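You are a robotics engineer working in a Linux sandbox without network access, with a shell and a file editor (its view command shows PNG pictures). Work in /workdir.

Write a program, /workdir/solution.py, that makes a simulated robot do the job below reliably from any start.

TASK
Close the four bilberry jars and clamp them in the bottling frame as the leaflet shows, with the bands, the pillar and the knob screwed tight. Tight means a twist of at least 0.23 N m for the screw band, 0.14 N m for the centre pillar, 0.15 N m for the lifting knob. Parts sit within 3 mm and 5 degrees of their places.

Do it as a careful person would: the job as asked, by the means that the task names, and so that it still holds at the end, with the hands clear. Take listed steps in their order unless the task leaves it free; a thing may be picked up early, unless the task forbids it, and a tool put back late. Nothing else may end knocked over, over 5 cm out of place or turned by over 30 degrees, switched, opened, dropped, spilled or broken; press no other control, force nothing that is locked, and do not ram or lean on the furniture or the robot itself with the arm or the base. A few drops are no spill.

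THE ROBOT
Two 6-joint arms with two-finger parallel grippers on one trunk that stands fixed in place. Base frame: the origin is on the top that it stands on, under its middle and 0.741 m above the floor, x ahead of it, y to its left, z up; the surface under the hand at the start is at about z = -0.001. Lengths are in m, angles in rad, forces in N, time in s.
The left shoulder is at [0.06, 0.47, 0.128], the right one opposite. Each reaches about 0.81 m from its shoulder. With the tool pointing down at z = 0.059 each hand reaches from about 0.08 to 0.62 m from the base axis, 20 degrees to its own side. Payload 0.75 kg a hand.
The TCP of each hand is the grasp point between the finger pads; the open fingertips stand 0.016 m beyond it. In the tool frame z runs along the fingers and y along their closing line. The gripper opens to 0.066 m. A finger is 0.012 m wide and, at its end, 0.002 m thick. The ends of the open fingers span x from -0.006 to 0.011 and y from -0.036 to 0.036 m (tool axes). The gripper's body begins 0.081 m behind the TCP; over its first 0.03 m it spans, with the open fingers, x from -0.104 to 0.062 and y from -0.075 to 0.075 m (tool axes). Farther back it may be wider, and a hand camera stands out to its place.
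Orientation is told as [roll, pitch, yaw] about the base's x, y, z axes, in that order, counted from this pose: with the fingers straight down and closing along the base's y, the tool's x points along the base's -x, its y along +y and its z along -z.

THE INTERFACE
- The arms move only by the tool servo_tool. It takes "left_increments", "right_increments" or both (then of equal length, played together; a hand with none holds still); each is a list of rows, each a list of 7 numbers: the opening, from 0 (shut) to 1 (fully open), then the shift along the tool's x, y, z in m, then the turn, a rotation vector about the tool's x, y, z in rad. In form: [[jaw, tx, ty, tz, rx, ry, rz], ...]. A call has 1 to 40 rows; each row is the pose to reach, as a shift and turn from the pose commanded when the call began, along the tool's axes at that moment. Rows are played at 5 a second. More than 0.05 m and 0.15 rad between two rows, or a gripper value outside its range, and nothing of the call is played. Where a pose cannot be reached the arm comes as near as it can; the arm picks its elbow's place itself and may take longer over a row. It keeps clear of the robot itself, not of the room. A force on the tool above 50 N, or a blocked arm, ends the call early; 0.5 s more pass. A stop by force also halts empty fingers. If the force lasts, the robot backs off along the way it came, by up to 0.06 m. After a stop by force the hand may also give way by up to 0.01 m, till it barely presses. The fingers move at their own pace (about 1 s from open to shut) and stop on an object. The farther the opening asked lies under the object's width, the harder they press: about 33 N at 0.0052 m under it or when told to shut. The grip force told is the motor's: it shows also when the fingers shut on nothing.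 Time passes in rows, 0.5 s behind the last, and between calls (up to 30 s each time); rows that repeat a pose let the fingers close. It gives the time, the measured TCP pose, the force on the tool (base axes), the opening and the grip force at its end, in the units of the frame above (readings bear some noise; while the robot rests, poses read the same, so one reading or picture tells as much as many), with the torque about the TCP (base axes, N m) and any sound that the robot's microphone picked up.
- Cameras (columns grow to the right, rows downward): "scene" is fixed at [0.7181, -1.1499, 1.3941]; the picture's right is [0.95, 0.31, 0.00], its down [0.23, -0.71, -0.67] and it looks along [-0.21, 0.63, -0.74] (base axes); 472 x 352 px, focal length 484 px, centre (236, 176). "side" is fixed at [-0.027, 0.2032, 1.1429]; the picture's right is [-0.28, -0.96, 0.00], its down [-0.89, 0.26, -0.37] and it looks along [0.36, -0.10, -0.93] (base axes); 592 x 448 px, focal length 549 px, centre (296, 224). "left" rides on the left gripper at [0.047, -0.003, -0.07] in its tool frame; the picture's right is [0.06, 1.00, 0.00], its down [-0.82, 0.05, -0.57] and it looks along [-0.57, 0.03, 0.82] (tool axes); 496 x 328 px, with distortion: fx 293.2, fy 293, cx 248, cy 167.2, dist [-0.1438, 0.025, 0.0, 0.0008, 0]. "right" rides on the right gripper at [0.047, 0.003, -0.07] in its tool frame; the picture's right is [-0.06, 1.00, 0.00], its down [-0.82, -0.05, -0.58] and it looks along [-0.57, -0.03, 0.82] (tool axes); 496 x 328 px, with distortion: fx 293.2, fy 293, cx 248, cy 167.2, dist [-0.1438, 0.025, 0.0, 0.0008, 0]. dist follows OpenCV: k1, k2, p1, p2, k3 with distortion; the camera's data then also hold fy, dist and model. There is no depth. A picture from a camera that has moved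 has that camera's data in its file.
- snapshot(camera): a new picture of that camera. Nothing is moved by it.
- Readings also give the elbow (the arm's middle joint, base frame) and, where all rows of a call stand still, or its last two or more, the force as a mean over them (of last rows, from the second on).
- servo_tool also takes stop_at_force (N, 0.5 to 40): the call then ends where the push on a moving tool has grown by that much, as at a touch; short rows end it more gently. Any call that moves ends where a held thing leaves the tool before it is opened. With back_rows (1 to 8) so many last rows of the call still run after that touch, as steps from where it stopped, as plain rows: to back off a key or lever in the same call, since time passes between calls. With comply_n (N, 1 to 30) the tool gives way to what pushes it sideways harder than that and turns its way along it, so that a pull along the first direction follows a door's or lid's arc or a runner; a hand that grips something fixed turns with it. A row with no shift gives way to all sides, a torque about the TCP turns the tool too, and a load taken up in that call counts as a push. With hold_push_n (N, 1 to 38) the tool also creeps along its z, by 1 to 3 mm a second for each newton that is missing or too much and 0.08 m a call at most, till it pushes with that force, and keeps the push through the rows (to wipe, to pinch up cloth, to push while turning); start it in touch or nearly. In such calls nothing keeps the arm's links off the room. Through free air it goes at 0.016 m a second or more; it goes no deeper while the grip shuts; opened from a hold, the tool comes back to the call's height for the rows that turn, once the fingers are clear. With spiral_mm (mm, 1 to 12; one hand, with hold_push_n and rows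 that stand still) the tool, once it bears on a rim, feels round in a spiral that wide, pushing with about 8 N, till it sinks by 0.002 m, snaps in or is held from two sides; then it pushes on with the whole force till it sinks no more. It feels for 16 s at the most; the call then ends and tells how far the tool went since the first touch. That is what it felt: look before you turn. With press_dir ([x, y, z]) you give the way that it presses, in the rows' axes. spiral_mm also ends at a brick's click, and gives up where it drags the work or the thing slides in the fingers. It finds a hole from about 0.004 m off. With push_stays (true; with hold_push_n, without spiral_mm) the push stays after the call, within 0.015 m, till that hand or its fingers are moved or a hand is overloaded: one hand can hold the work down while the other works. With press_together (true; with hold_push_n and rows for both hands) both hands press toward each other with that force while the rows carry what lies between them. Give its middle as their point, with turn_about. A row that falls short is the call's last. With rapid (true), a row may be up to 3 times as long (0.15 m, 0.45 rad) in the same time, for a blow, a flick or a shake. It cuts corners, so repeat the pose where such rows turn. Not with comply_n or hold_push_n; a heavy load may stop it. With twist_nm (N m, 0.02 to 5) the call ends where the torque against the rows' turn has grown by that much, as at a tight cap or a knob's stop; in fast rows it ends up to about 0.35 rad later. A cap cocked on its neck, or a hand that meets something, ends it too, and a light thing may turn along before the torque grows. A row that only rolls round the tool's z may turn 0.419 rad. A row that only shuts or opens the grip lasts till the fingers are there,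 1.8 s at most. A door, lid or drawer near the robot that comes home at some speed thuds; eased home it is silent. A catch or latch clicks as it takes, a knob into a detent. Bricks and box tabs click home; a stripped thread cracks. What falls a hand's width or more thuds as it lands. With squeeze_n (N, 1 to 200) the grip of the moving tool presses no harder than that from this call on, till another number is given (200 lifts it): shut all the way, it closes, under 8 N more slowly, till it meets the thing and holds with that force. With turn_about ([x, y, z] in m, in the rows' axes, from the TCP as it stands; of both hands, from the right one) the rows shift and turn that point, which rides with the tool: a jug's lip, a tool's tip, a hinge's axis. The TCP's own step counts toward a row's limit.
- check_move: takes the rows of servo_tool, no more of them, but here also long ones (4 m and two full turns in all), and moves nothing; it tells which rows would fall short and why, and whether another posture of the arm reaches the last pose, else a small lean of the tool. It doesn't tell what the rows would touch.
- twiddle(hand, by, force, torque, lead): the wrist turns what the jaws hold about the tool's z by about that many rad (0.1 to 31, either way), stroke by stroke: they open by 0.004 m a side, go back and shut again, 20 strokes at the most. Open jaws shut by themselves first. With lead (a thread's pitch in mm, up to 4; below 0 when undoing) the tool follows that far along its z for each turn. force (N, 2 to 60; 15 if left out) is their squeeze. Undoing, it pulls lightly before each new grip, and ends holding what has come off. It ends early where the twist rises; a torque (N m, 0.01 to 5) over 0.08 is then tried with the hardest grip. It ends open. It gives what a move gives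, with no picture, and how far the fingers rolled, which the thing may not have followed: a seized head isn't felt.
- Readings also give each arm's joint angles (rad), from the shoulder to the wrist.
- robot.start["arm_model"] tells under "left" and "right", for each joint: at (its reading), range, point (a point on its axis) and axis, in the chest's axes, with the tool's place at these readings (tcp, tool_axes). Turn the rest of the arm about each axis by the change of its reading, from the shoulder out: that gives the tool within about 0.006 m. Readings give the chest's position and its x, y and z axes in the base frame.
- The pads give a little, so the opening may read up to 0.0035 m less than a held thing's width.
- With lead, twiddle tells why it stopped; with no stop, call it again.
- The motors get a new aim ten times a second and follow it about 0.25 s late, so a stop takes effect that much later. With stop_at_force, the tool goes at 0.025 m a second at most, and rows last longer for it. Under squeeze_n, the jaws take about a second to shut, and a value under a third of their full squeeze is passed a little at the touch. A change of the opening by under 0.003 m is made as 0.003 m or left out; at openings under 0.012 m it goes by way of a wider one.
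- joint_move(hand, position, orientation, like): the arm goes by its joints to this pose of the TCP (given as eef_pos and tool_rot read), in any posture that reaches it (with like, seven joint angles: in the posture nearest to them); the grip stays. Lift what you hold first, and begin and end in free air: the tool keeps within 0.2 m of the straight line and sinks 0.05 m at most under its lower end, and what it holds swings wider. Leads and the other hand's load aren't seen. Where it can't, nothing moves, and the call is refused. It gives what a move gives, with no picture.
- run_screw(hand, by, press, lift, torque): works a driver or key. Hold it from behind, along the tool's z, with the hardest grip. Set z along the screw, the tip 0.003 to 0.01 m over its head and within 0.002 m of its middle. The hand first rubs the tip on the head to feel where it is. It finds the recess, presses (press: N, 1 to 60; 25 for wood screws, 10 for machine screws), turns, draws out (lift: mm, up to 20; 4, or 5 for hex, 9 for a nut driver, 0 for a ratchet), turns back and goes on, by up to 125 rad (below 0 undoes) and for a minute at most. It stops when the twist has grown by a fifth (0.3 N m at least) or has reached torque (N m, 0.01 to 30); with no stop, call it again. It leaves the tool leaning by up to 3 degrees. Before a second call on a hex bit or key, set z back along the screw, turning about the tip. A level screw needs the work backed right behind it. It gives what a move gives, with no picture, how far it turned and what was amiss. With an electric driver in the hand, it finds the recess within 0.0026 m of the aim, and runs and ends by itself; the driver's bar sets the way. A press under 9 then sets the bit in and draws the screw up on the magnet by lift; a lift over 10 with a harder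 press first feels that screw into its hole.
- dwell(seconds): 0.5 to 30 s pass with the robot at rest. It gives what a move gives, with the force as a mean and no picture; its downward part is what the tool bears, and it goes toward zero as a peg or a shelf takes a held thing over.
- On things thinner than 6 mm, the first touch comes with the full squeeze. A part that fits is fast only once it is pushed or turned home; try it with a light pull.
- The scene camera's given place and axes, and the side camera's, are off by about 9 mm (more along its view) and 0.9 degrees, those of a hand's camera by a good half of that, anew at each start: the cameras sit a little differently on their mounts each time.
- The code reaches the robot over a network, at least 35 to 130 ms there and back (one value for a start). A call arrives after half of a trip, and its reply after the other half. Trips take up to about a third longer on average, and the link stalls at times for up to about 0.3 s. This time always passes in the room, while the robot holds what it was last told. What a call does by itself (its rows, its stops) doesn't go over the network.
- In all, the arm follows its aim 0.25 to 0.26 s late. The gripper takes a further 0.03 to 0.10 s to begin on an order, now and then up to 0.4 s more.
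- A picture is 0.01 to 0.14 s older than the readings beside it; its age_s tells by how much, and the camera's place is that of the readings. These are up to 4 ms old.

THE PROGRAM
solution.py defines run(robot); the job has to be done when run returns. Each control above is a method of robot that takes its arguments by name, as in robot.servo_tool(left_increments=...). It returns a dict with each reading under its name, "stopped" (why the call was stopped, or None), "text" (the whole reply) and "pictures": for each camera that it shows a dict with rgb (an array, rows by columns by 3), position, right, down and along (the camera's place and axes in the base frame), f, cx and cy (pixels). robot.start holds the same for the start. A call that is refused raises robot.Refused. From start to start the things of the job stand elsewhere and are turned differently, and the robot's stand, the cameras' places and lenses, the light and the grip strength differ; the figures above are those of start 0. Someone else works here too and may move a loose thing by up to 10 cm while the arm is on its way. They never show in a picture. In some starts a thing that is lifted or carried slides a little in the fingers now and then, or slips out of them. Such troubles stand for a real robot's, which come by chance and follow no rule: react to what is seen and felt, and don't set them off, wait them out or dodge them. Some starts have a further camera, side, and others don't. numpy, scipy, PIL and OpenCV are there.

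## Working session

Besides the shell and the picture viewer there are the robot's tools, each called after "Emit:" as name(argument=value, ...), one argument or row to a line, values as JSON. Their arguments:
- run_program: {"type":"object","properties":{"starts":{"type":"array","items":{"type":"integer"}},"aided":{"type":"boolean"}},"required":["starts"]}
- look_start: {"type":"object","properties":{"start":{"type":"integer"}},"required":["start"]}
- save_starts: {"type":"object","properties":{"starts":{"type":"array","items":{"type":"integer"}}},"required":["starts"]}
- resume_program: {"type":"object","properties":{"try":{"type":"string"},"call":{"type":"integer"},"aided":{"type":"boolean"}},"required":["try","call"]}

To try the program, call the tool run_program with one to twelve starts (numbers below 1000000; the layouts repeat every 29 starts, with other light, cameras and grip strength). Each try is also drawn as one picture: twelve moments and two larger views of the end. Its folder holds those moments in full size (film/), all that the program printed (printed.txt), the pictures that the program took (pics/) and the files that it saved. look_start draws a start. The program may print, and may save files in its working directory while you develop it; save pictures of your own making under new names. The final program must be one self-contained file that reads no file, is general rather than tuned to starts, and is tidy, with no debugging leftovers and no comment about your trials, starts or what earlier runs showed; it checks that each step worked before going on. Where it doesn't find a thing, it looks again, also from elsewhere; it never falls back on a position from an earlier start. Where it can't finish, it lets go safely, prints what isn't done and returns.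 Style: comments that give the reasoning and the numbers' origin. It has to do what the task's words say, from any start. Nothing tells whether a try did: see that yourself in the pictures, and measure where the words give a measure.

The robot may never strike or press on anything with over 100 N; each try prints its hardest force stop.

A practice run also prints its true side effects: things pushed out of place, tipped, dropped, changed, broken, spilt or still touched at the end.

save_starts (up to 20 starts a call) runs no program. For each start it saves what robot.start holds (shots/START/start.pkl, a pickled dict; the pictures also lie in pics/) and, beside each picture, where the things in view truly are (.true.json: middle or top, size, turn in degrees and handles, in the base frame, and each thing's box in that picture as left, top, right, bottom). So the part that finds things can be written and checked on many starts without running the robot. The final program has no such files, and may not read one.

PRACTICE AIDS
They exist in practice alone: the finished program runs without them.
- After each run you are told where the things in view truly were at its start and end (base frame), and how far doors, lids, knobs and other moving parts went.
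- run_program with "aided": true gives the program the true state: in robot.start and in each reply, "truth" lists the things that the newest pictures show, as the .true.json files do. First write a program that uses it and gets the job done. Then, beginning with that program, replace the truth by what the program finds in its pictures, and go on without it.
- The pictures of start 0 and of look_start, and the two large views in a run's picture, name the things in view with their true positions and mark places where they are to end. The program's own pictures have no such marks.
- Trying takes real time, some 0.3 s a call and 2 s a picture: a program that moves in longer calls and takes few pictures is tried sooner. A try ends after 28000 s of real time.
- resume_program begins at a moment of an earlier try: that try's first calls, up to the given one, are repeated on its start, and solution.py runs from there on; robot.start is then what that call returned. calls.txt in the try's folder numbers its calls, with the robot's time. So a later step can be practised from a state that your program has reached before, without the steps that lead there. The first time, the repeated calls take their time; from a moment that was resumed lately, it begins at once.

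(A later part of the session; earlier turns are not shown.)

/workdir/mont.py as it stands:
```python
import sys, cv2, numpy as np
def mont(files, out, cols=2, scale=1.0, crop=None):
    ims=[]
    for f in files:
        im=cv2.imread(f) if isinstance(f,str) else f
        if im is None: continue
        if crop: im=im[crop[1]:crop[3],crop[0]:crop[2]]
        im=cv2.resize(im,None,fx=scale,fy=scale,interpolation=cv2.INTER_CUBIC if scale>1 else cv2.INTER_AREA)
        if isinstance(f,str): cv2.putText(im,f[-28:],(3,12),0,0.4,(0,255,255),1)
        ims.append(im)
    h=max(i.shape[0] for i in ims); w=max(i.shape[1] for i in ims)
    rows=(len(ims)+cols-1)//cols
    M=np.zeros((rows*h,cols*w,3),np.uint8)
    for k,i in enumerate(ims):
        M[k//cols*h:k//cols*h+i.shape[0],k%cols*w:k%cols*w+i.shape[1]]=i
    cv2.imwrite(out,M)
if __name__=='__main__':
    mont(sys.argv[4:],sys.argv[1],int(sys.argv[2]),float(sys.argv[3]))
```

Emit:
run_program(
  starts=[1052,1053,1054,1055,1056,20411,73150,158902,340777,512006,777123,904518],
)

```text
start 1052: the program ran to its end; ended at 2223 s after 1045 calls; force stops 0; side effects: none; picture: runs/064_start1052/film.png
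truly, at the start (base frame, m): bottling frame middle [0.341, 0.078, 0.013], turned -89.0 degrees; bilberry jar middle [0.134, 0.31, 0.031], turned -153.0 degrees; sealing ring middle [0.327, -0.113, 0.016], turned -77.0 degrees; glass disc middle [0.221, -0.392, -0.003], turned -125.0 degrees; bilberry jar middle [0.241, 0.233, 0.031], turned -143.0 degrees; sealing ring middle [0.4, -0.097, 0.016], turned -77.0 degrees; glass disc middle [0.337, -0.232, -0.003], turned -156.0 degrees; bilberry jar middle [0.41, 0.349, 0.031], turned -127.0 degrees; sealing ring middle [0.472, -0.08, 0.016], turned -77.0 degrees; glass disc middle [0.45, -0.17, -0.003], turned -75.0 degrees; bilberry jar middle [0.232, 0.328, 0.031], turned 153.0 degrees; sealing ring middle [0.544, -0.064, 0.016], turned -77.0 degrees; glass disc middle [0.645, -0.073, -0.003], turned 134.0 degrees; keeper plate middle [0.306, 0.532, 0.001], turned 11.0 degrees; screw band middle [0.234, -0.298, 0.0], turned -47.0 degrees; screw band middle [0.419, -0.313, 0.0], turned -43.0 degrees
truly, at the end (base frame, m): bottling frame middle [0.34, 0.079, 0.013], turned -89.0 degrees; bilberry jar middle [0.283, 0.134, 0.038], turned 180.0 degrees; sealing ring middle [0.395, 0.136, 0.077], turned 23.0 degrees; glass disc middle [0.283, 0.133, 0.078], turned 144.0 degrees; bilberry jar middle [0.395, 0.136, 0.038], turned 180.0 degrees; sealing ring middle [0.397, 0.024, 0.077], turned 24.0 degrees; glass disc middle [0.397, 0.024, 0.078], turned -142.0 degrees; bilberry jar middle [0.397, 0.024, 0.038], turned 180.0 degrees; sealing ring middle [0.286, 0.021, 0.077], turned 2.0 degrees; glass disc middle [0.285, 0.021, 0.078], turned -108.0 degrees; bilberry jar middle [0.286, 0.021, 0.038], turned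 91.0 degrees; sealing ring middle [0.283, 0.134, 0.077], turned 164.0 degrees; glass disc middle [0.395, 0.136, 0.078], turned 177.0 degrees; keeper plate middle [0.34, 0.079, 0.099], turned -101.0 degrees; screw band middle [0.286, 0.021, 0.076], turned -38.0 degrees; screw band middle [0.397, 0.024, 0.076], turned 57.0 degrees
Trying again, because the fingers did not close properly on the sealing ring.
Trying again, because the fingers did not close properly on the sealing ring.
Trying again, because the fingers did not close properly on the sealing ring.
The screw band is tight: 0.39 N m after 2.0 turns.
The screw band is tight: 0.35 N m after 2.0 turns.
The screw band is tight: 0.34 N m after 2.0 turns.
The screw band is tight: 0.34 N m after 2.0 turns.
The centre pillar is tight: 0.24 N m after 3.0 turns.
The lifting knob is tight: 0.23 N m after 6.1 turns.

start 1053: the program ran to its end; ended at 1969 s after 972 calls; force stops 0; side effects: none; picture: runs/064_start1053/film.png
truly, at the start (base frame, m): bottling frame middle [0.314, 0.012, 0.022], turned -99.0 degrees; bilberry jar middle [0.102, 0.042, 0.04], turned -26.0 degrees; sealing ring middle [0.232, -0.125, 0.025], turned -101.0 degrees; glass disc middle [0.122, -0.066, 0.005], turned -58.0 degrees; bilberry jar middle [0.357, 0.255, 0.04], turned 126.0 degrees; sealing ring middle [0.305, -0.139, 0.025], turned -101.0 degrees; glass disc middle [0.107, -0.15, 0.005], turned 136.0 degrees; bilberry jar middle [0.49, 0.11, 0.04], turned 101.0 degrees; sealing ring middle [0.377, -0.153, 0.025], turned -101.0 degrees; glass disc middle [0.307, -0.393, 0.005], turned 152.0 degrees; bilberry jar middle [0.582, 0.316, 0.04], turned 166.0 degrees; sealing ring middle [0.45, -0.168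, 0.025], turned -101.0 degrees; glass disc middle [0.482, -0.048, 0.005], turned -27.0 degrees; keeper plate middle [0.353, 0.434, 0.01], turned -100.0 degrees; screw band middle [0.035, -0.226, 0.009], turned 52.0 degrees; screw band middle [0.301, -0.263, 0.009], turned -180.0 degrees
truly, at the end (base frame, m): bottling frame middle [0.313, 0.013, 0.022], turned -99.0 degrees; bilberry jar middle [0.359, -0.051, 0.047], turned -101.0 degrees; sealing ring middle [0.377, 0.059, 0.086], turned -10.0 degrees; glass disc middle [0.377, 0.059, 0.087], turned -28.0 degrees; bilberry jar middle [0.267, 0.078, 0.047], turned 79.0 degrees; sealing ring middle [0.249, -0.033, 0.086], turned -12.0 degrees; glass disc middle [0.36, -0.052, 0.087], turned 106.0 degrees; bilberry jar middle [0.378, 0.059, 0.047], turned 170.0 degrees; sealing ring middle [0.359, -0.052, 0.086], turned -46.0 degrees; glass disc middle [0.248, -0.033, 0.087], turned -148.0 degrees; bilberry jar middle [0.249, -0.033, 0.047], turned 80.0 degrees; sealing ring middle [0.267, 0.077, 0.086], turned 168.0 degrees; glass disc middle [0.267, 0.077, 0.087], turned -29.0 degrees; keeper plate middle [0.313, 0.014, 0.108], turned 167.0 degrees; screw band middle [0.378, 0.059, 0.085], turned 46.0 degrees; screw band middle [0.249, -0.033, 0.085], turned -157.0 degrees
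Trying again, because the jar is not where it was.
The screw band is tight: 0.39 N m after 2.0 turns.
The screw band is tight: 0.33 N m after 2.1 turns.
The screw band is tight: 0.33 N m after 2.1 turns.
The screw band is tight: 0.40 N m after 2.0 turns.
The centre pillar is tight: 0.21 N m after 3.0 turns.
The lifting knob is tight: 0.22 N m after 6.0 turns.

start 1054: the program ran to its end; ended at 2001 s after 959 calls; force stops 0; side effects: none; picture: runs/064_start1054/film.png
truly, at the start (base frame, m): bottling frame middle [0.22, 0.073, 0.017], turned -71.0 degrees; bilberry jar middle [0.288, 0.282, 0.035], turned -88.0 degrees; sealing ring middle [0.307, -0.088, 0.02], turned -85.0 degrees; glass disc middle [0.403, 0.024, 0.0], turned -120.0 degrees; bilberry jar middle [0.116, 0.318, 0.035], turned 19.0 degrees; sealing ring middle [0.381, -0.082, 0.02], turned -85.0 degrees; glass disc middle [0.407, -0.335, 0.0], turned 78.0 degrees; bilberry jar middle [0.456, 0.219, 0.035], turned -12.0 degrees; sealing ring middle [0.455, -0.075, 0.02], turned -85.0 degrees; glass disc middle [0.165, -0.177, 0.0], turned -127.0 degrees; bilberry jar middle [0.45, 0.324, 0.035], turned 31.0 degrees; sealing ring middle [0.528, -0.069, 0.02], turned -85.0 degrees; glass disc middle [0.313, -0.169, 0.0], turned -94.0 degrees; keeper plate middle [0.283, 0.59, 0.005], turned 82.0 degrees; screw band middle [0.411, -0.161, 0.004], turned 20.0 degrees; screw band middle [0.523, -0.15, 0.004], turned 2.0 degrees
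truly, at the end (base frame, m): bottling frame middle [0.22, 0.073, 0.017], turned -71.0 degrees; bilberry jar middle [0.149, 0.107, 0.042], turned -162.0 degrees; sealing ring middle [0.255, 0.144, 0.081], turned 29.0 degrees; glass disc middle [0.255, 0.143, 0.082], turned -130.0 degrees; bilberry jar middle [0.255, 0.144, 0.042], turned 18.0 degrees; sealing ring middle [0.185, 0.001, 0.081], turned -29.0 degrees; glass disc middle [0.186, 0.001, 0.082], turned 137.0 degrees; bilberry jar middle [0.185, 0.002, 0.042], turned 17.0 degrees; sealing ring middle [0.291, 0.038, 0.081], turned -27.0 degrees; glass disc middle [0.149, 0.107, 0.082], turned -132.0 degrees; bilberry jar middle [0.291, 0.038, 0.042], turned 17.0 degrees; sealing ring middle [0.149, 0.107, 0.081], turned 104.0 degrees; glass disc middle [0.291, 0.038, 0.082], turned -109.0 degrees; keeper plate middle [0.22, 0.073, 0.103], turned -31.0 degrees; screw band middle [0.185, 0.002, 0.08], turned -4.0 degrees; screw band middle [0.291, 0.038, 0.08], turned -24.0 degrees
Trying again, because the fingers did not close properly on the sealing ring.
The screw band is tight: 0.34 N m after 2.0 turns.
The screw band is tight: 0.36 N m after 2.1 turns.
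The screw band is tight: 0.33 N m after 2.0 turns.
The screw band is tight: 0.33 N m after 2.0 turns.
The centre pillar is tight: 0.21 N m after 3.0 turns.
The lifting knob is tight: 0.26 N m after 6.1 turns.

start 1055: the program ran to its end; ended at 1994 s after 1014 calls; force stops 0; side effects: none; picture: runs/064_start1055/film.png
truly, at the start (base frame, m): bottling frame middle [0.313, 0.053, 0.014], turned -81.0 degrees; bilberry jar middle [0.102, 0.221, 0.032], turned 87.0 degrees; sealing ring middle [0.307, -0.106, 0.017], turned -78.0 degrees; glass disc middle [0.194, -0.302, -0.003], turned 144.0 degrees; bilberry jar middle [0.188, 0.288, 0.032], turned 173.0 degrees; sealing ring middle [0.379, -0.09, 0.017], turned -78.0 degrees; glass disc middle [0.408, -0.283, -0.003], turned 114.0 degrees; bilberry jar middle [0.206, 0.196, 0.032], turned 26.0 degrees; sealing ring middle [0.452, -0.075, 0.017], turned -78.0 degrees; glass disc middle [0.141, -0.068, -0.003], turned 175.0 degrees; bilberry jar middle [0.247, 0.394, 0.032], turned 111.0 degrees; sealing ring middle [0.524, -0.059, 0.017], turned -78.0 degrees; glass disc middle [0.322, -0.235, -0.003], turned -24.0 degrees; keeper plate middle [0.238, 0.579, 0.002], turned -88.0 degrees; screw band middle [0.47, -0.178, 0.001], turned 84.0 degrees; screw band middle [0.586, -0.227, 0.001], turned -76.0 degrees
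truly, at the end (base frame, m): bottling frame middle [0.311, 0.056, 0.014], turned -80.0 degrees; bilberry jar middle [0.265, -0.008, 0.039], turned 99.0 degrees; sealing ring middle [0.246, 0.102, 0.078], turned -35.0 degrees; glass disc middle [0.265, -0.009, 0.079], turned 159.0 degrees; bilberry jar middle [0.376, 0.01, 0.039], turned -170.0 degrees; sealing ring middle [0.265, -0.008, 0.078], turned -5.0 degrees; glass disc middle [0.245, 0.102, 0.079], turned 159.0 degrees; bilberry jar middle [0.356, 0.12, 0.039], turned 10.0 degrees; sealing ring middle [0.376, 0.01, 0.078], turned -2.0 degrees; glass disc middle [0.356, 0.121, 0.079], turned -156.0 degrees; bilberry jar middle [0.246, 0.102, 0.039], turned 99.0 degrees; sealing ring middle [0.356, 0.12, 0.078], turned 43.0 degrees; glass disc middle [0.375, 0.01, 0.079], turned 8.0 degrees; keeper plate middle [0.311, 0.056, 0.1], turned 170.0 degrees; screw band middle [0.356, 0.12, 0.077], turned 151.0 degrees; screw band middle [0.246, 0.102, 0.077], turned -23.0 degrees
The screw band is tight: 0.32 N m after 2.0 turns.
The screw band is tight: 0.33 N m after 2.1 turns.
The screw band is tight: 0.34 N m after 2.0 turns.
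The screw band is tight: 0.36 N m after 2.0 turns.
The centre pillar is tight: 0.24 N m after 3.0 turns.
The lifting knob is tight: 0.23 N m after 6.0 turns.

start 1056: the program ran to its end; ended at 2290 s after 1072 calls; force stops 0; side effects: none; picture: runs/064_start1056/film.png
truly, at the start (base frame, m): bottling frame middle [0.351, 0.031, 0.019], turned -91.0 degrees; bilberry jar middle [0.163, 0.129, 0.037], turned 81.0 degrees; sealing ring middle [0.309, -0.198, 0.022], turned -81.0 degrees; glass disc middle [0.534, -0.384, 0.002], turned 20.0 degrees; bilberry jar middle [0.175, 0.271, 0.037], turned -44.0 degrees; sealing ring middle [0.382, -0.186, 0.022], turned -81.0 degrees; glass disc middle [0.445, -0.435, 0.002], turned -48.0 degrees; bilberry jar middle [0.269, 0.193, 0.037], turned 170.0 degrees; sealing ring middle [0.455, -0.174, 0.022], turned -81.0 degrees; glass disc middle [0.181, -0.173, 0.002], turned -14.0 degrees; bilberry jar middle [0.567, 0.27, 0.037], turned 32.0 degrees; sealing ring middle [0.528, -0.162, 0.022], turned -81.0 degrees; glass disc middle [0.508, 0.025, 0.002], turned 29.0 degrees; keeper plate middle [0.292, 0.451, 0.007], turned -75.0 degrees; screw band middle [0.477, -0.297, 0.006], turned 163.0 degrees; screw band middle [0.145, -0.269, 0.006], turned -29.0 degrees
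truly, at the end (base frame, m): bottling frame middle [0.35, 0.032, 0.019], turned -91.0 degrees; bilberry jar middle [0.296, 0.089, 0.044], turned 88.0 degrees; sealing ring middle [0.294, -0.023, 0.083], turned -23.0 degrees; glass disc middle [0.296, 0.089, 0.084], turned 75.0 degrees; bilberry jar middle [0.408, 0.086, 0.044], turned -2.0 degrees; sealing ring middle [0.405, -0.026, 0.083], turned -22.0 degrees; glass disc middle [0.293, -0.024, 0.084], turned 12.0 degrees; bilberry jar middle [0.293, -0.023, 0.044], turned 178.0 degrees; sealing ring middle [0.296, 0.089, 0.083], turned -6.0 degrees; glass disc middle [0.406, -0.025, 0.084], turned -31.0 degrees; bilberry jar middle [0.405, -0.026, 0.044], turned 88.0 degrees; sealing ring middle [0.408, 0.086, 0.083], turned -160.0 degrees; glass disc middle [0.408, 0.086, 0.084], turned 28.0 degrees; keeper plate middle [0.35, 0.032, 0.105], turned -161.0 degrees; screw band middle [0.296, 0.089, 0.082], turned -130.0 degrees; screw band middle [0.293, -0.023, 0.082], turned -38.0 degrees
Trying again, because the jar slipped out of the fingers.
Trying again, because the jar is not where it was.
The screw band is tight: 0.39 N m after 2.0 turns.
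The screw band is tight: 0.42 N m after 2.0 turns.
The screw band is tight: 0.38 N m after 2.0 turns.
The screw band is tight: 0.40 N m after 2.0 turns.
The centre pillar is tight: 0.20 N m after 3.0 turns.
Trying again, because the keeper plate slipped out of the fingers.
The lifting knob is tight: 0.21 N m after 6.1 turns.

start 20411: the program ran to its end; ended at 2050 s after 1002 calls; force stops 0; side effects: none; picture: runs/064_start20411/film.png
truly, at the start (base frame, m): bottling frame middle [0.221, 0.136, 0.013], turned 177.0 degrees; bilberry jar middle [0.412, 0.13, 0.031], turned 118.0 degrees; sealing ring middle [0.24, -0.066, 0.016], turned -98.0 degrees; glass disc middle [0.25, -0.181, -0.003], turned 55.0 degrees; bilberry jar middle [0.541, 0.205, 0.031], turned 78.0 degrees; sealing ring middle [0.314, -0.076, 0.016], turned -98.0 degrees; glass disc middle [0.293, -0.323, -0.003], turned 37.0 degrees; bilberry jar middle [0.33, 0.279, 0.031], turned 163.0 degrees; sealing ring middle [0.387, -0.085, 0.016], turned -98.0 degrees; glass disc middle [0.117, -0.043, -0.003], turned -65.0 degrees; bilberry jar middle [0.546, 0.347, 0.031], turned 23.0 degrees; sealing ring middle [0.46, -0.095, 0.016], turned -98.0 degrees; glass disc middle [0.527, -0.175, -0.003], turned -79.0 degrees; keeper plate middle [0.359, 0.607, 0.001], turned -131.0 degrees; screw band middle [0.426, -0.246, 0.0], turned 174.0 degrees; screw band middle [0.108, -0.202, 0.0], turned -1.0 degrees
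truly, at the end (base frame, m): bottling frame middle [0.221, 0.137, 0.013], turned 177.0 degrees; bilberry jar middle [0.168, 0.196, 0.038], turned 85.0 degrees; sealing ring middle [0.168, 0.196, 0.077], turned -143.0 degrees; glass disc middle [0.279, 0.189, 0.078], turned 62.0 degrees; bilberry jar middle [0.28, 0.189, 0.038], turned 176.0 degrees; sealing ring middle [0.279, 0.189, 0.077], turned -68.0 degrees; glass disc middle [0.161, 0.085, 0.078], turned 81.0 degrees; bilberry jar middle [0.273, 0.078, 0.038], turned 175.0 degrees; sealing ring middle [0.162, 0.084, 0.077], turned -73.0 degrees; glass disc middle [0.168, 0.196, 0.078], turned 9.0 degrees; bilberry jar middle [0.162, 0.084, 0.038], turned -95.0 degrees; sealing ring middle [0.274, 0.077, 0.077], turned -59.0 degrees; glass disc middle [0.273, 0.078, 0.078], turned -49.0 degrees; keeper plate middle [0.221, 0.137, 0.099], turned 121.0 degrees; screw band middle [0.168, 0.196, 0.076], turned -120.0 degrees; screw band middle [0.162, 0.084, 0.076], turned -9.0 degrees
The screw band is tight: 0.41 N m after 2.0 turns.
The screw band is tight: 0.33 N m after 2.0 turns.
The screw band is tight: 0.43 N m after 2.0 turns.
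Trying again, because the screw band does not go in.
The screw band is tight: 0.35 N m after 2.0 turns.
The centre pillar is tight: 0.21 N m after 3.0 turns.
The lifting knob is tight: 0.23 N m after 6.0 turns.

start 73150: the program ran to its end; ended at 2172 s after 1065 calls; force stops 0; side effects: none; picture: runs/064_start73150/film.png
truly, at the start (base frame, m): bottling frame middle [0.351, 0.031, 0.019], turned -91.0 degrees; bilberry jar middle [0.163, 0.129, 0.037], turned 81.0 degrees; sealing ring middle [0.309, -0.198, 0.022], turned -81.0 degrees; glass disc middle [0.534, -0.384, 0.002], turned 20.0 degrees; bilberry jar middle [0.175, 0.271, 0.037], turned -44.0 degrees; sealing ring middle [0.382, -0.186, 0.022], turned -81.0 degrees; glass disc middle [0.445, -0.435, 0.002], turned -48.0 degrees; bilberry jar middle [0.269, 0.193, 0.037], turned 170.0 degrees; sealing ring middle [0.455, -0.174, 0.022], turned -81.0 degrees; glass disc middle [0.181, -0.173, 0.002], turned -14.0 degrees; bilberry jar middle [0.567, 0.27, 0.037], turned 32.0 degrees; sealing ring middle [0.528, -0.162, 0.022], turned -81.0 degrees; glass disc middle [0.508, 0.025, 0.002], turned 29.0 degrees; keeper plate middle [0.292, 0.451, 0.007], turned -75.0 degrees; screw band middle [0.477, -0.297, 0.006], turned 163.0 degrees; screw band middle [0.145, -0.269, 0.006], turned -29.0 degrees
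truly, at the end (base frame, m): bottling frame middle [0.349, 0.032, 0.019], turned -92.0 degrees; bilberry jar middle [0.292, -0.022, 0.044], turned 88.0 degrees; sealing ring middle [0.291, -0.022, 0.083], turned -28.0 degrees; glass disc middle [0.295, 0.09, 0.084], turned 83.0 degrees; bilberry jar middle [0.295, 0.089, 0.044], turned -92.0 degrees; sealing ring middle [0.403, -0.025, 0.083], turned -12.0 degrees; glass disc middle [0.292, -0.022, 0.084], turned 10.0 degrees; bilberry jar middle [0.407, 0.086, 0.044], turned 178.0 degrees; sealing ring middle [0.295, 0.089, 0.083], turned -7.0 degrees; glass disc middle [0.403, -0.025, 0.084], turned -27.0 degrees; bilberry jar middle [0.404, -0.025, 0.044], turned -2.0 degrees; sealing ring middle [0.407, 0.086, 0.083], turned -142.0 degrees; glass disc middle [0.407, 0.087, 0.084], turned 27.0 degrees; keeper plate middle [0.35, 0.032, 0.105], turned -157.0 degrees; screw band middle [0.295, 0.089, 0.082], turned -133.0 degrees; screw band middle [0.404, -0.025, 0.082], turned -56.0 degrees
Trying again, because the fingers did not close properly on the sealing ring.
The screw band is tight: 0.41 N m after 2.0 turns.
The screw band is tight: 0.37 N m after 2.0 turns.
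The screw band is tight: 0.37 N m after 2.0 turns.
The screw band is tight: 0.42 N m after 2.0 turns.
Trying again, because the centre pillar slipped out of the fingers.
The centre pillar is tight: 0.21 N m after 3.0 turns.
The lifting knob is tight: 0.22 N m after 6.1 turns.

start 158902: the program ran to its end; ended at 2245 s after 1160 calls; force stops 0; side effects: none; picture: runs/064_start158902/film.png
truly, at the start (base frame, m): bottling frame middle [0.313, 0.053, 0.014], turned -81.0 degrees; bilberry jar middle [0.102, 0.221, 0.032], turned 87.0 degrees; sealing ring middle [0.307, -0.106, 0.017], turned -78.0 degrees; glass disc middle [0.194, -0.302, -0.003], turned 144.0 degrees; bilberry jar middle [0.188, 0.288, 0.032], turned 173.0 degrees; sealing ring middle [0.379, -0.09, 0.017], turned -78.0 degrees; glass disc middle [0.408, -0.283, -0.003], turned 114.0 degrees; bilberry jar middle [0.206, 0.196, 0.032], turned 26.0 degrees; sealing ring middle [0.452, -0.075, 0.017], turned -78.0 degrees; glass disc middle [0.141, -0.068, -0.003], turned 175.0 degrees; bilberry jar middle [0.247, 0.394, 0.032], turned 111.0 degrees; sealing ring middle [0.524, -0.059, 0.017], turned -78.0 degrees; glass disc middle [0.322, -0.235, -0.003], turned -24.0 degrees; keeper plate middle [0.238, 0.579, 0.002], turned -88.0 degrees; screw band middle [0.47, -0.178, 0.001], turned 84.0 degrees; screw band middle [0.586, -0.227, 0.001], turned -76.0 degrees
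truly, at the end (base frame, m): bottling frame middle [0.309, 0.058, 0.014], turned -80.0 degrees; bilberry jar middle [0.264, -0.007, 0.039], turned 100.0 degrees; sealing ring middle [0.244, 0.104, 0.078], turned -33.0 degrees; glass disc middle [0.263, -0.008, 0.079], turned 160.0 degrees; bilberry jar middle [0.373, 0.012, 0.039], turned -170.0 degrees; sealing ring middle [0.263, -0.007, 0.078], turned -31.0 degrees; glass disc middle [0.245, 0.105, 0.079], turned 159.0 degrees; bilberry jar middle [0.355, 0.123, 0.039], turned 10.0 degrees; sealing ring middle [0.374, 0.012, 0.078], turned 0.0 degrees; glass disc middle [0.355, 0.123, 0.079], turned -156.0 degrees; bilberry jar middle [0.245, 0.104, 0.039], turned 100.0 degrees; sealing ring middle [0.355, 0.123, 0.078], turned 41.0 degrees; glass disc middle [0.373, 0.013, 0.079], turned 10.0 degrees; keeper plate middle [0.31, 0.057, 0.1], turned 164.0 degrees; screw band middle [0.355, 0.123, 0.077], turned 152.0 degrees; screw band middle [0.245, 0.104, 0.077], turned -25.0 degrees
Trying again, because the sealing ring sits askew.
Trying again, because the sealing ring sits askew.
The screw band is tight: 0.35 N m after 2.0 turns.
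The screw band is tight: 0.36 N m after 2.1 turns.
The screw band is tight: 0.37 N m after 2.0 turns.
The screw band is tight: 0.40 N m after 2.0 turns.
The centre pillar is tight: 0.20 N m after 3.0 turns.
The lifting knob is tight: 0.21 N m after 6.0 turns.

start 340777: the program ran to its end; ended at 2194 s after 1054 calls; force stops 0; side effects: none; picture: runs/064_start340777/film.png
truly, at the start (base frame, m): bottling frame middle [0.189, 0.164, 0.022], turned -104.0 degrees; bilberry jar middle [0.205, 0.437, 0.039], turned -119.0 degrees; sealing ring middle [0.112, 0.0, 0.025], turned -101.0 degrees; glass disc middle [-0.045, 0.098, 0.005], turned -7.0 degrees; bilberry jar middle [0.025, 0.171, 0.039], turned 179.0 degrees; sealing ring middle [0.185, -0.014, 0.025], turned -101.0 degrees; glass disc middle [-0.106, 0.037, 0.005], turned -14.0 degrees; bilberry jar middle [-0.058, 0.244, 0.039], turned 3.0 degrees; sealing ring middle [0.257, -0.027, 0.025], turned -101.0 degrees; glass disc middle [0.096, -0.137, 0.005], turned 156.0 degrees; bilberry jar middle [0.428, 0.354, 0.039], turned 73.0 degrees; sealing ring middle [0.33, -0.041, 0.025], turned -101.0 degrees; glass disc middle [0.149, -0.311, 0.005], turned -15.0 degrees; keeper plate middle [0.326, 0.646, 0.01], turned 63.0 degrees; screw band middle [-0.021, -0.181, 0.009], turned 77.0 degrees; screw band middle [0.15, -0.237, 0.009], turned 83.0 degrees
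truly, at the end (base frame, m): bottling frame middle [0.189, 0.164, 0.022], turned -104.0 degrees; bilberry jar middle [0.256, 0.205, 0.046], turned -105.0 degrees; sealing ring middle [0.148, 0.232, 0.086], turned -105.0 degrees; glass disc middle [0.256, 0.205, 0.086], turned -144.0 degrees; bilberry jar middle [0.148, 0.232, 0.046], turned -105.0 degrees; sealing ring middle [0.256, 0.205, 0.086], turned -136.0 degrees; glass disc middle [0.147, 0.232, 0.086], turned 107.0 degrees; bilberry jar middle [0.23, 0.096, 0.046], turned -15.0 degrees; sealing ring middle [0.121, 0.122, 0.086], turned -161.0 degrees; glass disc middle [0.121, 0.122, 0.086], turned 156.0 degrees; bilberry jar middle [0.121, 0.123, 0.046], turned -15.0 degrees; sealing ring middle [0.229, 0.096, 0.086], turned 33.0 degrees; glass disc middle [0.231, 0.096, 0.086], turned 133.0 degrees; keeper plate middle [0.189, 0.164, 0.107], turned -75.0 degrees; screw band middle [0.256, 0.205, 0.085], turned 82.0 degrees; screw band middle [0.23, 0.096, 0.085], turned 134.0 degrees
The screw band is tight: 0.36 N m after 2.0 turns.
The screw band is tight: 0.38 N m after 2.0 turns.
The screw band is tight: 0.47 N m after 2.0 turns.
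The screw band is tight: 0.34 N m after 2.0 turns.
The centre pillar is tight: 0.20 N m after 3.0 turns.
The lifting knob is tight: 0.24 N m after 6.0 turns.

start 512006: the program ran to its end; ended at 2227 s after 1142 calls; force stops 0; side effects: none; picture: runs/064_start512006/film.png
truly, at the start (base frame, m): bottling frame middle [0.313, 0.053, 0.014], turned -81.0 degrees; bilberry jar middle [0.102, 0.221, 0.032], turned 87.0 degrees; sealing ring middle [0.307, -0.106, 0.017], turned -78.0 degrees; glass disc middle [0.194, -0.302, -0.003], turned 144.0 degrees; bilberry jar middle [0.188, 0.288, 0.032], turned 173.0 degrees; sealing ring middle [0.379, -0.09, 0.017], turned -78.0 degrees; glass disc middle [0.408, -0.283, -0.003], turned 114.0 degrees; bilberry jar middle [0.206, 0.196, 0.032], turned 26.0 degrees; sealing ring middle [0.452, -0.075, 0.017], turned -78.0 degrees; glass disc middle [0.141, -0.068, -0.003], turned 175.0 degrees; bilberry jar middle [0.247, 0.394, 0.032], turned 111.0 degrees; sealing ring middle [0.524, -0.059, 0.017], turned -78.0 degrees; glass disc middle [0.322, -0.235, -0.003], turned -24.0 degrees; keeper plate middle [0.238, 0.579, 0.002], turned -88.0 degrees; screw band middle [0.47, -0.178, 0.001], turned 84.0 degrees; screw band middle [0.586, -0.227, 0.001], turned -76.0 degrees
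truly, at the end (base frame, m): bottling frame middle [0.313, 0.054, 0.014], turned -81.0 degrees; bilberry jar middle [0.267, -0.011, 0.039], turned 98.0 degrees; sealing ring middle [0.267, -0.011, 0.078], turned -6.0 degrees; glass disc middle [0.267, -0.012, 0.079], turned 157.0 degrees; bilberry jar middle [0.377, 0.007, 0.039], turned -172.0 degrees; sealing ring middle [0.249, 0.1, 0.078], turned -2.0 degrees; glass disc middle [0.249, 0.101, 0.079], turned -162.0 degrees; bilberry jar middle [0.248, 0.1, 0.039], turned 8.0 degrees; sealing ring middle [0.377, 0.007, 0.078], turned 26.0 degrees; glass disc middle [0.359, 0.117, 0.079], turned -159.0 degrees; bilberry jar middle [0.359, 0.118, 0.039], turned 98.0 degrees; sealing ring middle [0.359, 0.118, 0.078], turned 40.0 degrees; glass disc middle [0.376, 0.008, 0.079], turned 6.0 degrees; keeper plate middle [0.313, 0.053, 0.1], turned 169.0 degrees; screw band middle [0.248, 0.1, 0.077], turned 137.0 degrees; screw band middle [0.359, 0.118, 0.077], turned -21.0 degrees
Trying again, because the jar is not where it was.
Trying again, because the sealing ring sits askew.
Trying again, because the glass disc slipped out of the fingers.
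The screw band is tight: 0.35 N m after 2.0 turns.
The screw band is tight: 0.36 N m after 2.1 turns.
The screw band is tight: 0.36 N m after 2.0 turns.
The screw band is tight: 0.32 N m after 2.1 turns.
Trying again, because the centre pillar slid in the fingers.
The centre pillar is tight: 0.20 N m after 3.0 turns.
The lifting knob is tight: 0.21 N m after 6.0 turns.

start 777123: the program ran to its end; ended at 2094 s after 1046 calls; force stops 0; side effects: none; picture: runs/064_start777123/film.png
truly, at the start (base frame, m): bottling frame middle [0.22, 0.073, 0.017], turned -71.0 degrees; bilberry jar middle [0.288, 0.282, 0.035], turned -88.0 degrees; sealing ring middle [0.307, -0.088, 0.02], turned -85.0 degrees; glass disc middle [0.403, 0.024, 0.0], turned -120.0 degrees; bilberry jar middle [0.116, 0.318, 0.035], turned 19.0 degrees; sealing ring middle [0.381, -0.082, 0.02], turned -85.0 degrees; glass disc middle [0.407, -0.335, 0.0], turned 78.0 degrees; bilberry jar middle [0.456, 0.219, 0.035], turned -12.0 degrees; sealing ring middle [0.455, -0.075, 0.02], turned -85.0 degrees; glass disc middle [0.165, -0.177, 0.0], turned -127.0 degrees; bilberry jar middle [0.45, 0.324, 0.035], turned 31.0 degrees; sealing ring middle [0.528, -0.069, 0.02], turned -85.0 degrees; glass disc middle [0.313, -0.169, 0.0], turned -94.0 degrees; keeper plate middle [0.283, 0.59, 0.005], turned 82.0 degrees; screw band middle [0.411, -0.161, 0.004], turned 20.0 degrees; screw band middle [0.523, -0.15, 0.004], turned 2.0 degrees
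truly, at the end (base frame, m): bottling frame middle [0.22, 0.073, 0.017], turned -71.0 degrees; bilberry jar middle [0.255, 0.144, 0.042], turned -162.0 degrees; sealing ring middle [0.255, 0.144, 0.081], turned 34.0 degrees; glass disc middle [0.255, 0.144, 0.082], turned -136.0 degrees; bilberry jar middle [0.149, 0.108, 0.042], turned 18.0 degrees; sealing ring middle [0.185, 0.003, 0.081], turned -28.0 degrees; bilberry jar middle [0.291, 0.039, 0.042], turned 17.0 degrees; sealing ring middle [0.291, 0.039, 0.081], turned -27.0 degrees; glass disc middle [0.148, 0.108, 0.082], turned -101.0 degrees; bilberry jar middle [0.185, 0.002, 0.042], turned -73.0 degrees; sealing ring middle [0.149, 0.108, 0.081], turned 109.0 degrees; glass disc middle [0.292, 0.039, 0.082], turned -112.0 degrees; keeper plate middle [0.22, 0.074, 0.103], turned -35.0 degrees; screw band middle [0.185, 0.002, 0.08], turned -3.0 degrees; screw band middle [0.291, 0.039, 0.08], turned -20.0 degrees; screw band middle [0.149, 0.108, 0.08], turned -154.0 degrees
Trying again, because the jar is not where it was.
Trying again, because the fingers did not close properly on the sealing ring.
Trying again, because the glass disc sits askew.
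The screw band is tight: 0.34 N m after 2.0 turns.
The screw band is tight: 0.37 N m after 2.0 turns.
The screw band is tight: 0.36 N m after 2.0 turns.
The screw band is tight: 0.34 N m after 2.0 turns.
The centre pillar is tight: 0.22 N m after 3.0 turns.
The lifting knob is tight: 0.24 N m after 6.1 turns.

start 904518: the program ran to its end; ended at 2251 s after 1069 calls; force stops 0; side effects: none; picture: runs/064_start904518/film.png
truly, at the start (base frame, m): bottling frame middle [0.341, 0.078, 0.013], turned -89.0 degrees; bilberry jar middle [0.134, 0.31, 0.031], turned -153.0 degrees; sealing ring middle [0.327, -0.113, 0.016], turned -77.0 degrees; glass disc middle [0.221, -0.392, -0.003], turned -125.0 degrees; bilberry jar middle [0.241, 0.234, 0.031], turned -143.0 degrees; sealing ring middle [0.4, -0.096, 0.016], turned -77.0 degrees; glass disc middle [0.337, -0.232, -0.003], turned -156.0 degrees; bilberry jar middle [0.41, 0.349, 0.031], turned -127.0 degrees; sealing ring middle [0.472, -0.08, 0.016], turned -77.0 degrees; glass disc middle [0.45, -0.17, -0.003], turned -75.0 degrees; bilberry jar middle [0.232, 0.328, 0.031], turned 153.0 degrees; sealing ring middle [0.544, -0.064, 0.016], turned -77.0 degrees; glass disc middle [0.645, -0.073, -0.003], turned 134.0 degrees; keeper plate middle [0.306, 0.532, 0.001], turned 11.0 degrees; screw band middle [0.234, -0.298, 0.0], turned -47.0 degrees; screw band middle [0.419, -0.313, 0.0], turned -43.0 degrees
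truly, at the end (base frame, m): bottling frame middle [0.34, 0.079, 0.013], turned -89.0 degrees; bilberry jar middle [0.395, 0.136, 0.038], turned -179.0 degrees; sealing ring middle [0.395, 0.136, 0.077], turned 26.0 degrees; glass disc middle [0.283, 0.135, 0.078], turned 147.0 degrees; bilberry jar middle [0.397, 0.024, 0.038], turned -180.0 degrees; sealing ring middle [0.397, 0.024, 0.077], turned 28.0 degrees; glass disc middle [0.397, 0.024, 0.078], turned -136.0 degrees; bilberry jar middle [0.285, 0.022, 0.038], turned -180.0 degrees; sealing ring middle [0.285, 0.022, 0.077], turned 8.0 degrees; glass disc middle [0.285, 0.022, 0.078], turned -107.0 degrees; bilberry jar middle [0.283, 0.134, 0.038], turned 90.0 degrees; sealing ring middle [0.282, 0.134, 0.077], turned 147.0 degrees; glass disc middle [0.395, 0.135, 0.078], turned 177.0 degrees; keeper plate middle [0.34, 0.078, 0.099], turned -103.0 degrees; screw band middle [0.285, 0.022, 0.076], turned -42.0 degrees; screw band middle [0.283, 0.134, 0.076], turned 8.0 degrees
Trying again, because the jar does not go in.
The screw band is tight: 0.41 N m after 2.0 turns.
The screw band is tight: 0.42 N m after 2.0 turns.
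Trying again, because the screw band is not where it was.
The screw band is tight: 0.40 N m after 2.0 turns.
The screw band is tight: 0.40 N m after 2.0 turns.
The centre pillar is tight: 0.21 N m after 3.0 turns.
The lifting knob is tight: 0.23 N m after 6.1 turns.
```

```bash
cd /workdir && cmp solution.py runs/064_start1052/solution.py && echo "identical to the tried program"; python3 mont.py /tmp/end064.png 3 0.9 $(for d in $(ls -dv runs/064_start*); do ls $d/film/11_*; done); ls -v runs/064_start777123/pics | grep png | tr '\n' ' '
```

```text
identical to the tried program
000_left.png 000_right.png 000_scene.png 000_side.png 006_left.png 008_left.png 010_left.png 012_left.png 015_left.png 017_left.png 019_left.png 022_left.png 024_left.png 026_left.png 029_left.png 034_right.png 036_right.png 039_right.png 041_right.png 043_right.png 046_right.png 048_right.png 051_right.png 053_right.png 055_right.png 058_right.png 064_left.png 066_left.png 069_left.png 072_left.png 074_left.png 086_left.png 104_left.png 107_left.png 109_left.png 119_left.png 137_left.png 139_left.png 141_left.png 148_left.png 150_left.png 153_left.png 155_left.png 157_left.png 168_left.png 184_left.png 187_left.png 189_left.png 199_left.png 214_left.png 219_right.png 221_right.png 241_right.png 247_right.png 249_right.png 267_right.png 280_right.png 283_right.png 285_right.png 305_right.png 308_right.png 314_right.png 316_right.png 327_right.png 343_right.png 345_right.png 348_right.png 370_right.png 378_left.png 381_left.png 391_left.png 405_left.png 409_right.png 411_right.png 428_right.png 437_left.png 439_left.png 451_left.png 453_left.png 469_left.png 482_left.png 487_right.png 489_right.png 498_right.png 510_right.png 513_right.png 515_right.png 524_right.png 539_right.png 544_left.png 546_left.png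 554_left.png 569_left.png 573_right.png 575_right.png 584_right.png 598_right.png 600_right.png 604_left.png 606_left.png 625_left.png 627_left.png 629_left.png 637_left.png 649_left.png 653_right.png 655_right.png 667_right.png 705_right.png 707_right.png 721_right.png 764_right.png 766_right.png 792_left.png 794_left.png 808_left.png 851_right.png 853_right.png 873_left.png 876_left.png 886_left.png 926_left.png 928_left.png 937_left.png 995_left.png 997_left.png 999_left.png 1009_left.png 1023_left.png 1025_left.png 1027_left.png 1036_left.png 
```

View /tmp/end064.png

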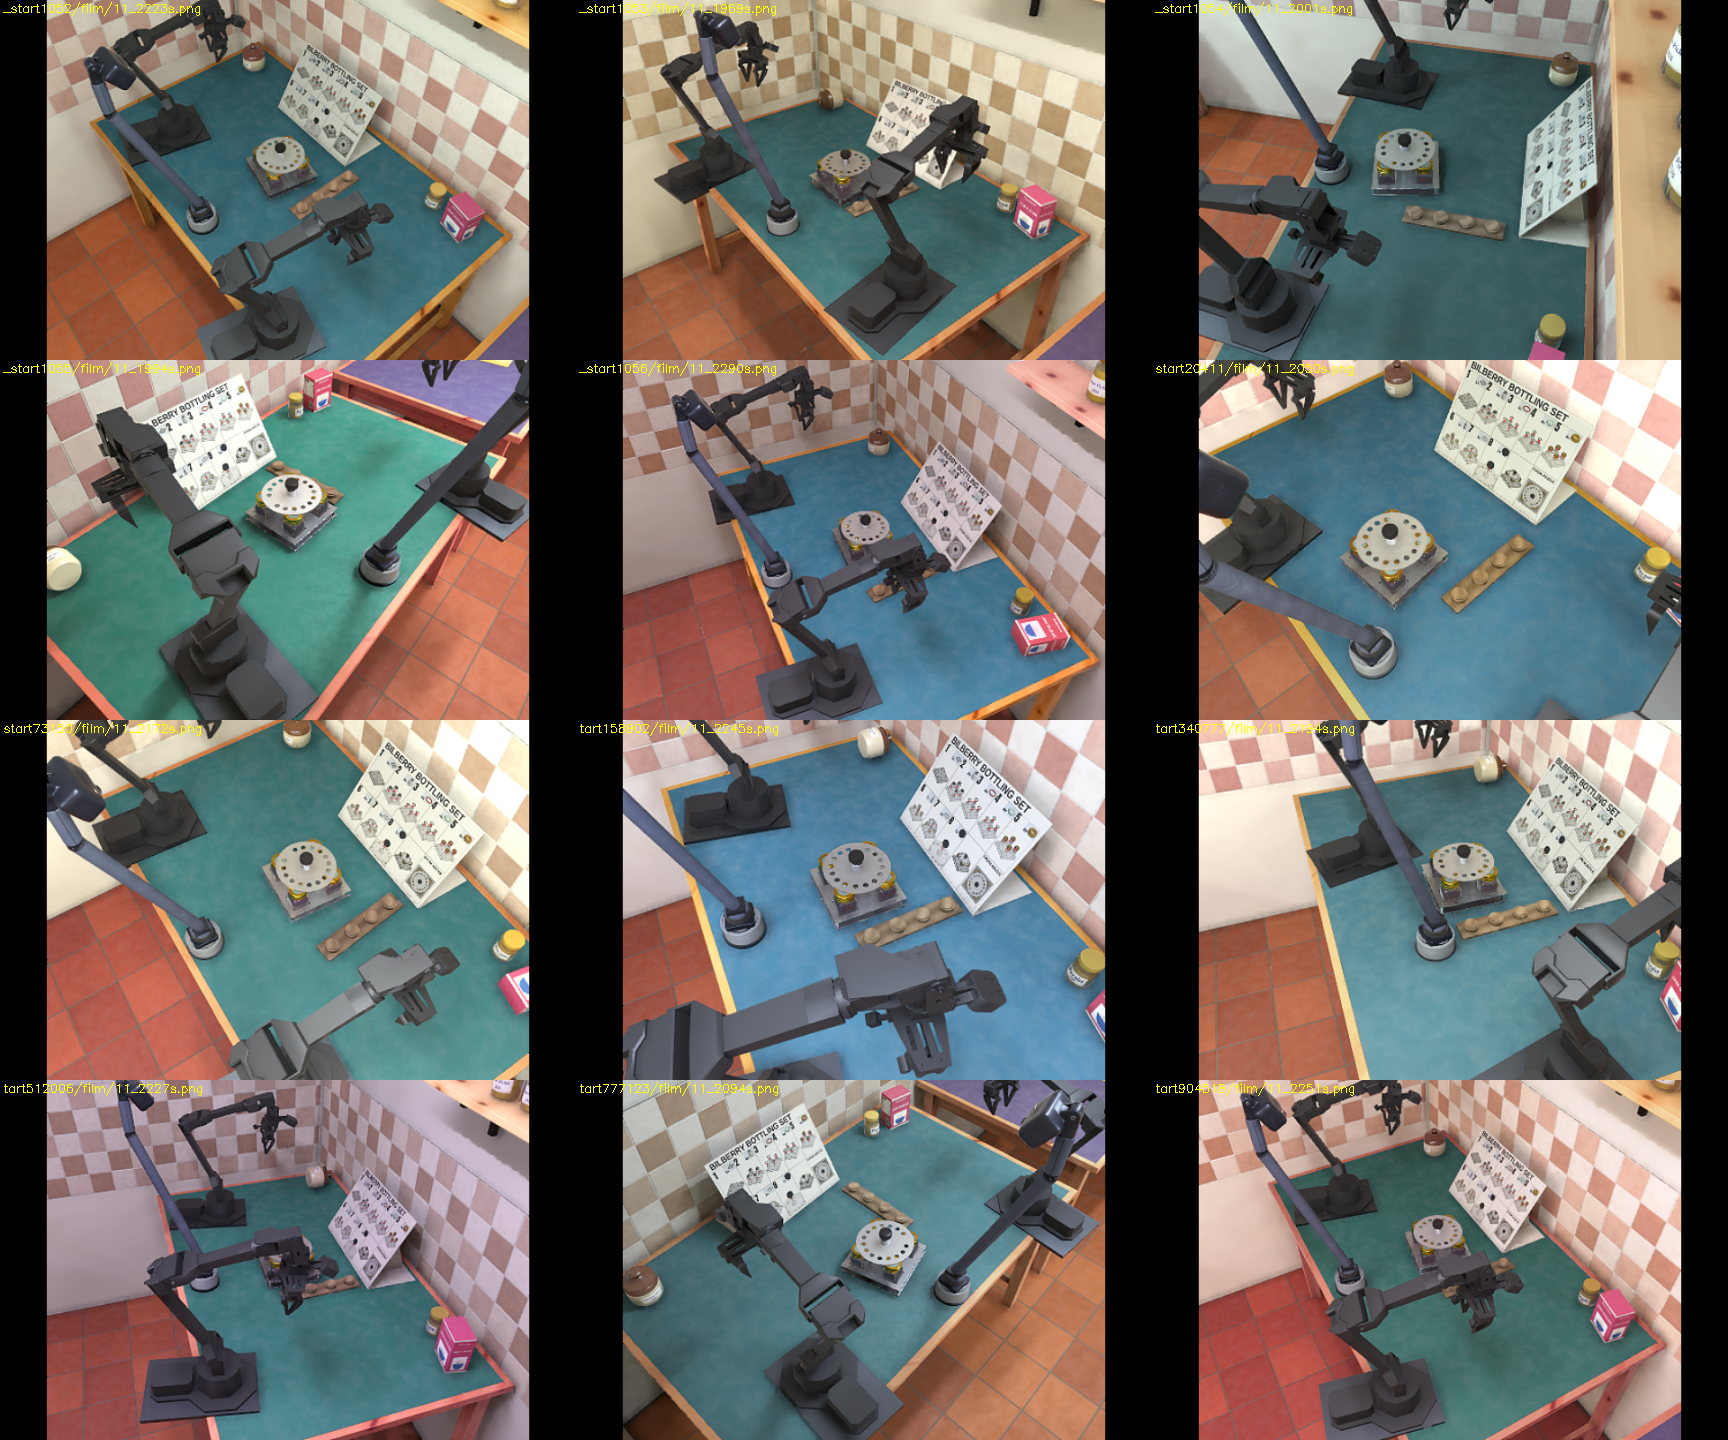

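View /workdir/runs/064_start777123/film.png

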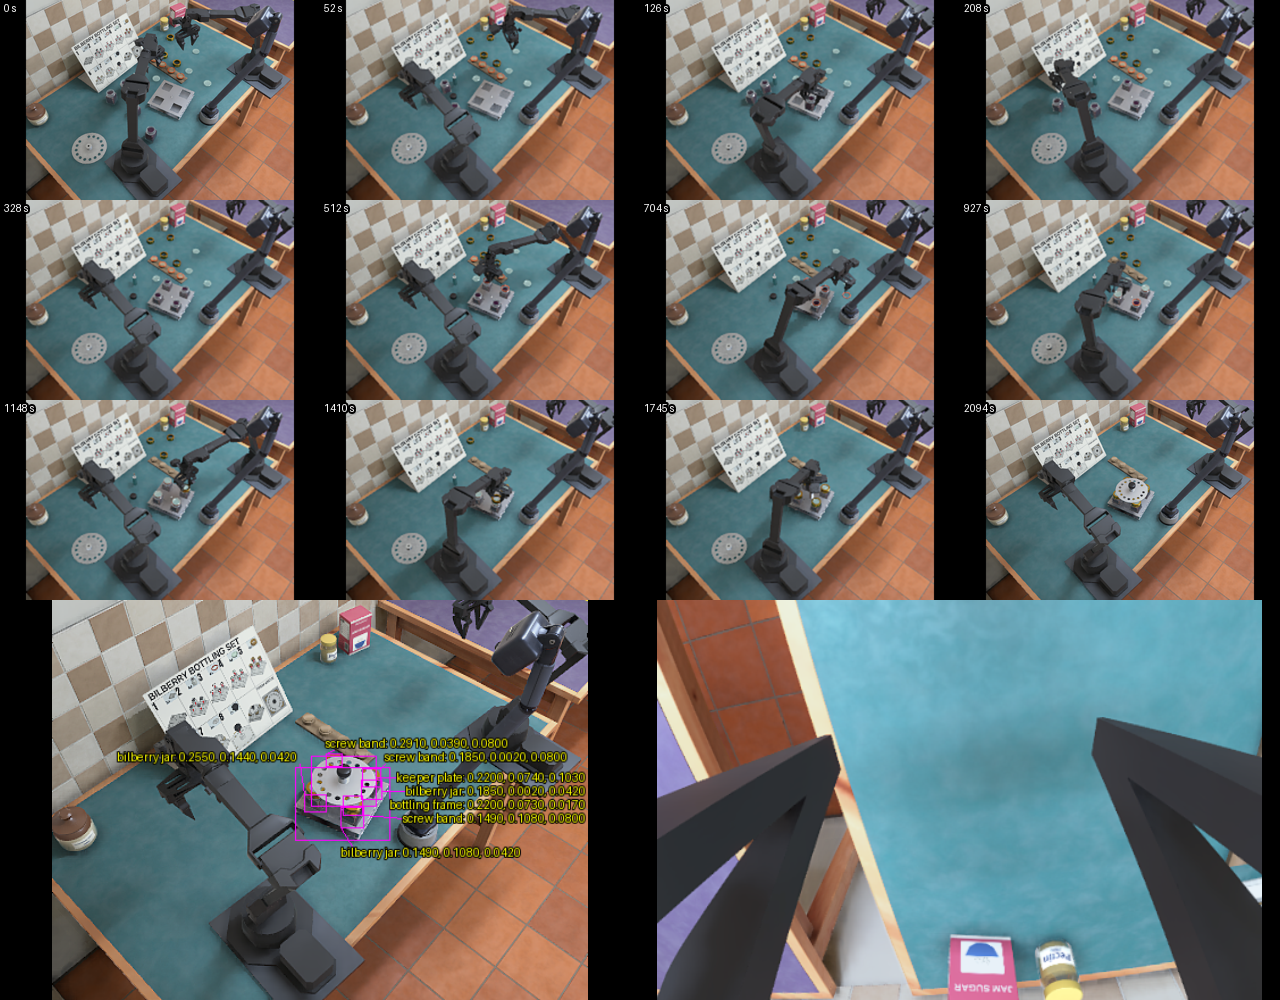

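```bash
cd /workdir && F=$(ls runs/053_start*/printed.txt runs/054_start*/printed.txt runs/064_start*/printed.txt); echo "$F" | wc -l; cat $F | grep -v "is tight" | sort | uniq -c | sort -rn; for p in "screw band" "centre pillar" "lifting knob"; do cat $F | grep "The $p is tight" | awk -v p="$p" '{t=$6; n++; if(n==1||t<a)a=t; if(t>b)b=t} END{print p, n, a, b}'; done
```

```text
36
     14 Trying again, because the fingers did not close properly on the sealing ring.
     10 Trying again, because the jar is not where it was.
      8 Trying again, because the sealing ring sits askew.
      5 Trying again, because the jar needs another grip.
      3 Trying again, because the sealing ring is not where it was.
      3 Trying again, because the screw band is not where it was.
      3 Trying again, because the jar slipped out of the fingers.
      3 Trying again, because the glass disc slipped out of the fingers.
      2 Trying again, because the screw band does not go in.
      2 Trying again, because the glass disc sits askew.
      1 Trying again, because the keeper plate slipped out of the fingers.
      1 Trying again, because the jar does not go in.
      1 Trying again, because the glass disc is not where it was.
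      1 Trying again, because the centre pillar slipped out of the fingers.
      1 Trying again, because the centre pillar slid in the fingers.
screw band 144 0.32 0.51
centre pillar 36 0.20 0.26
lifting knob 36 0.21 0.31
```

```bash
cd /workdir && P=runs/064_start777123/pics; python3 mont.py /tmp/chk.png 3 1.15 $P/510_right.png $P/649_left.png $P/721_right.png $P/886_left.png $P/937_left.png $P/995_left.png $(ls -v runs/064_start512006/pics/*.png | tail -4 | sed -n '1p;3p;4p')
```

```text
(no output)
```

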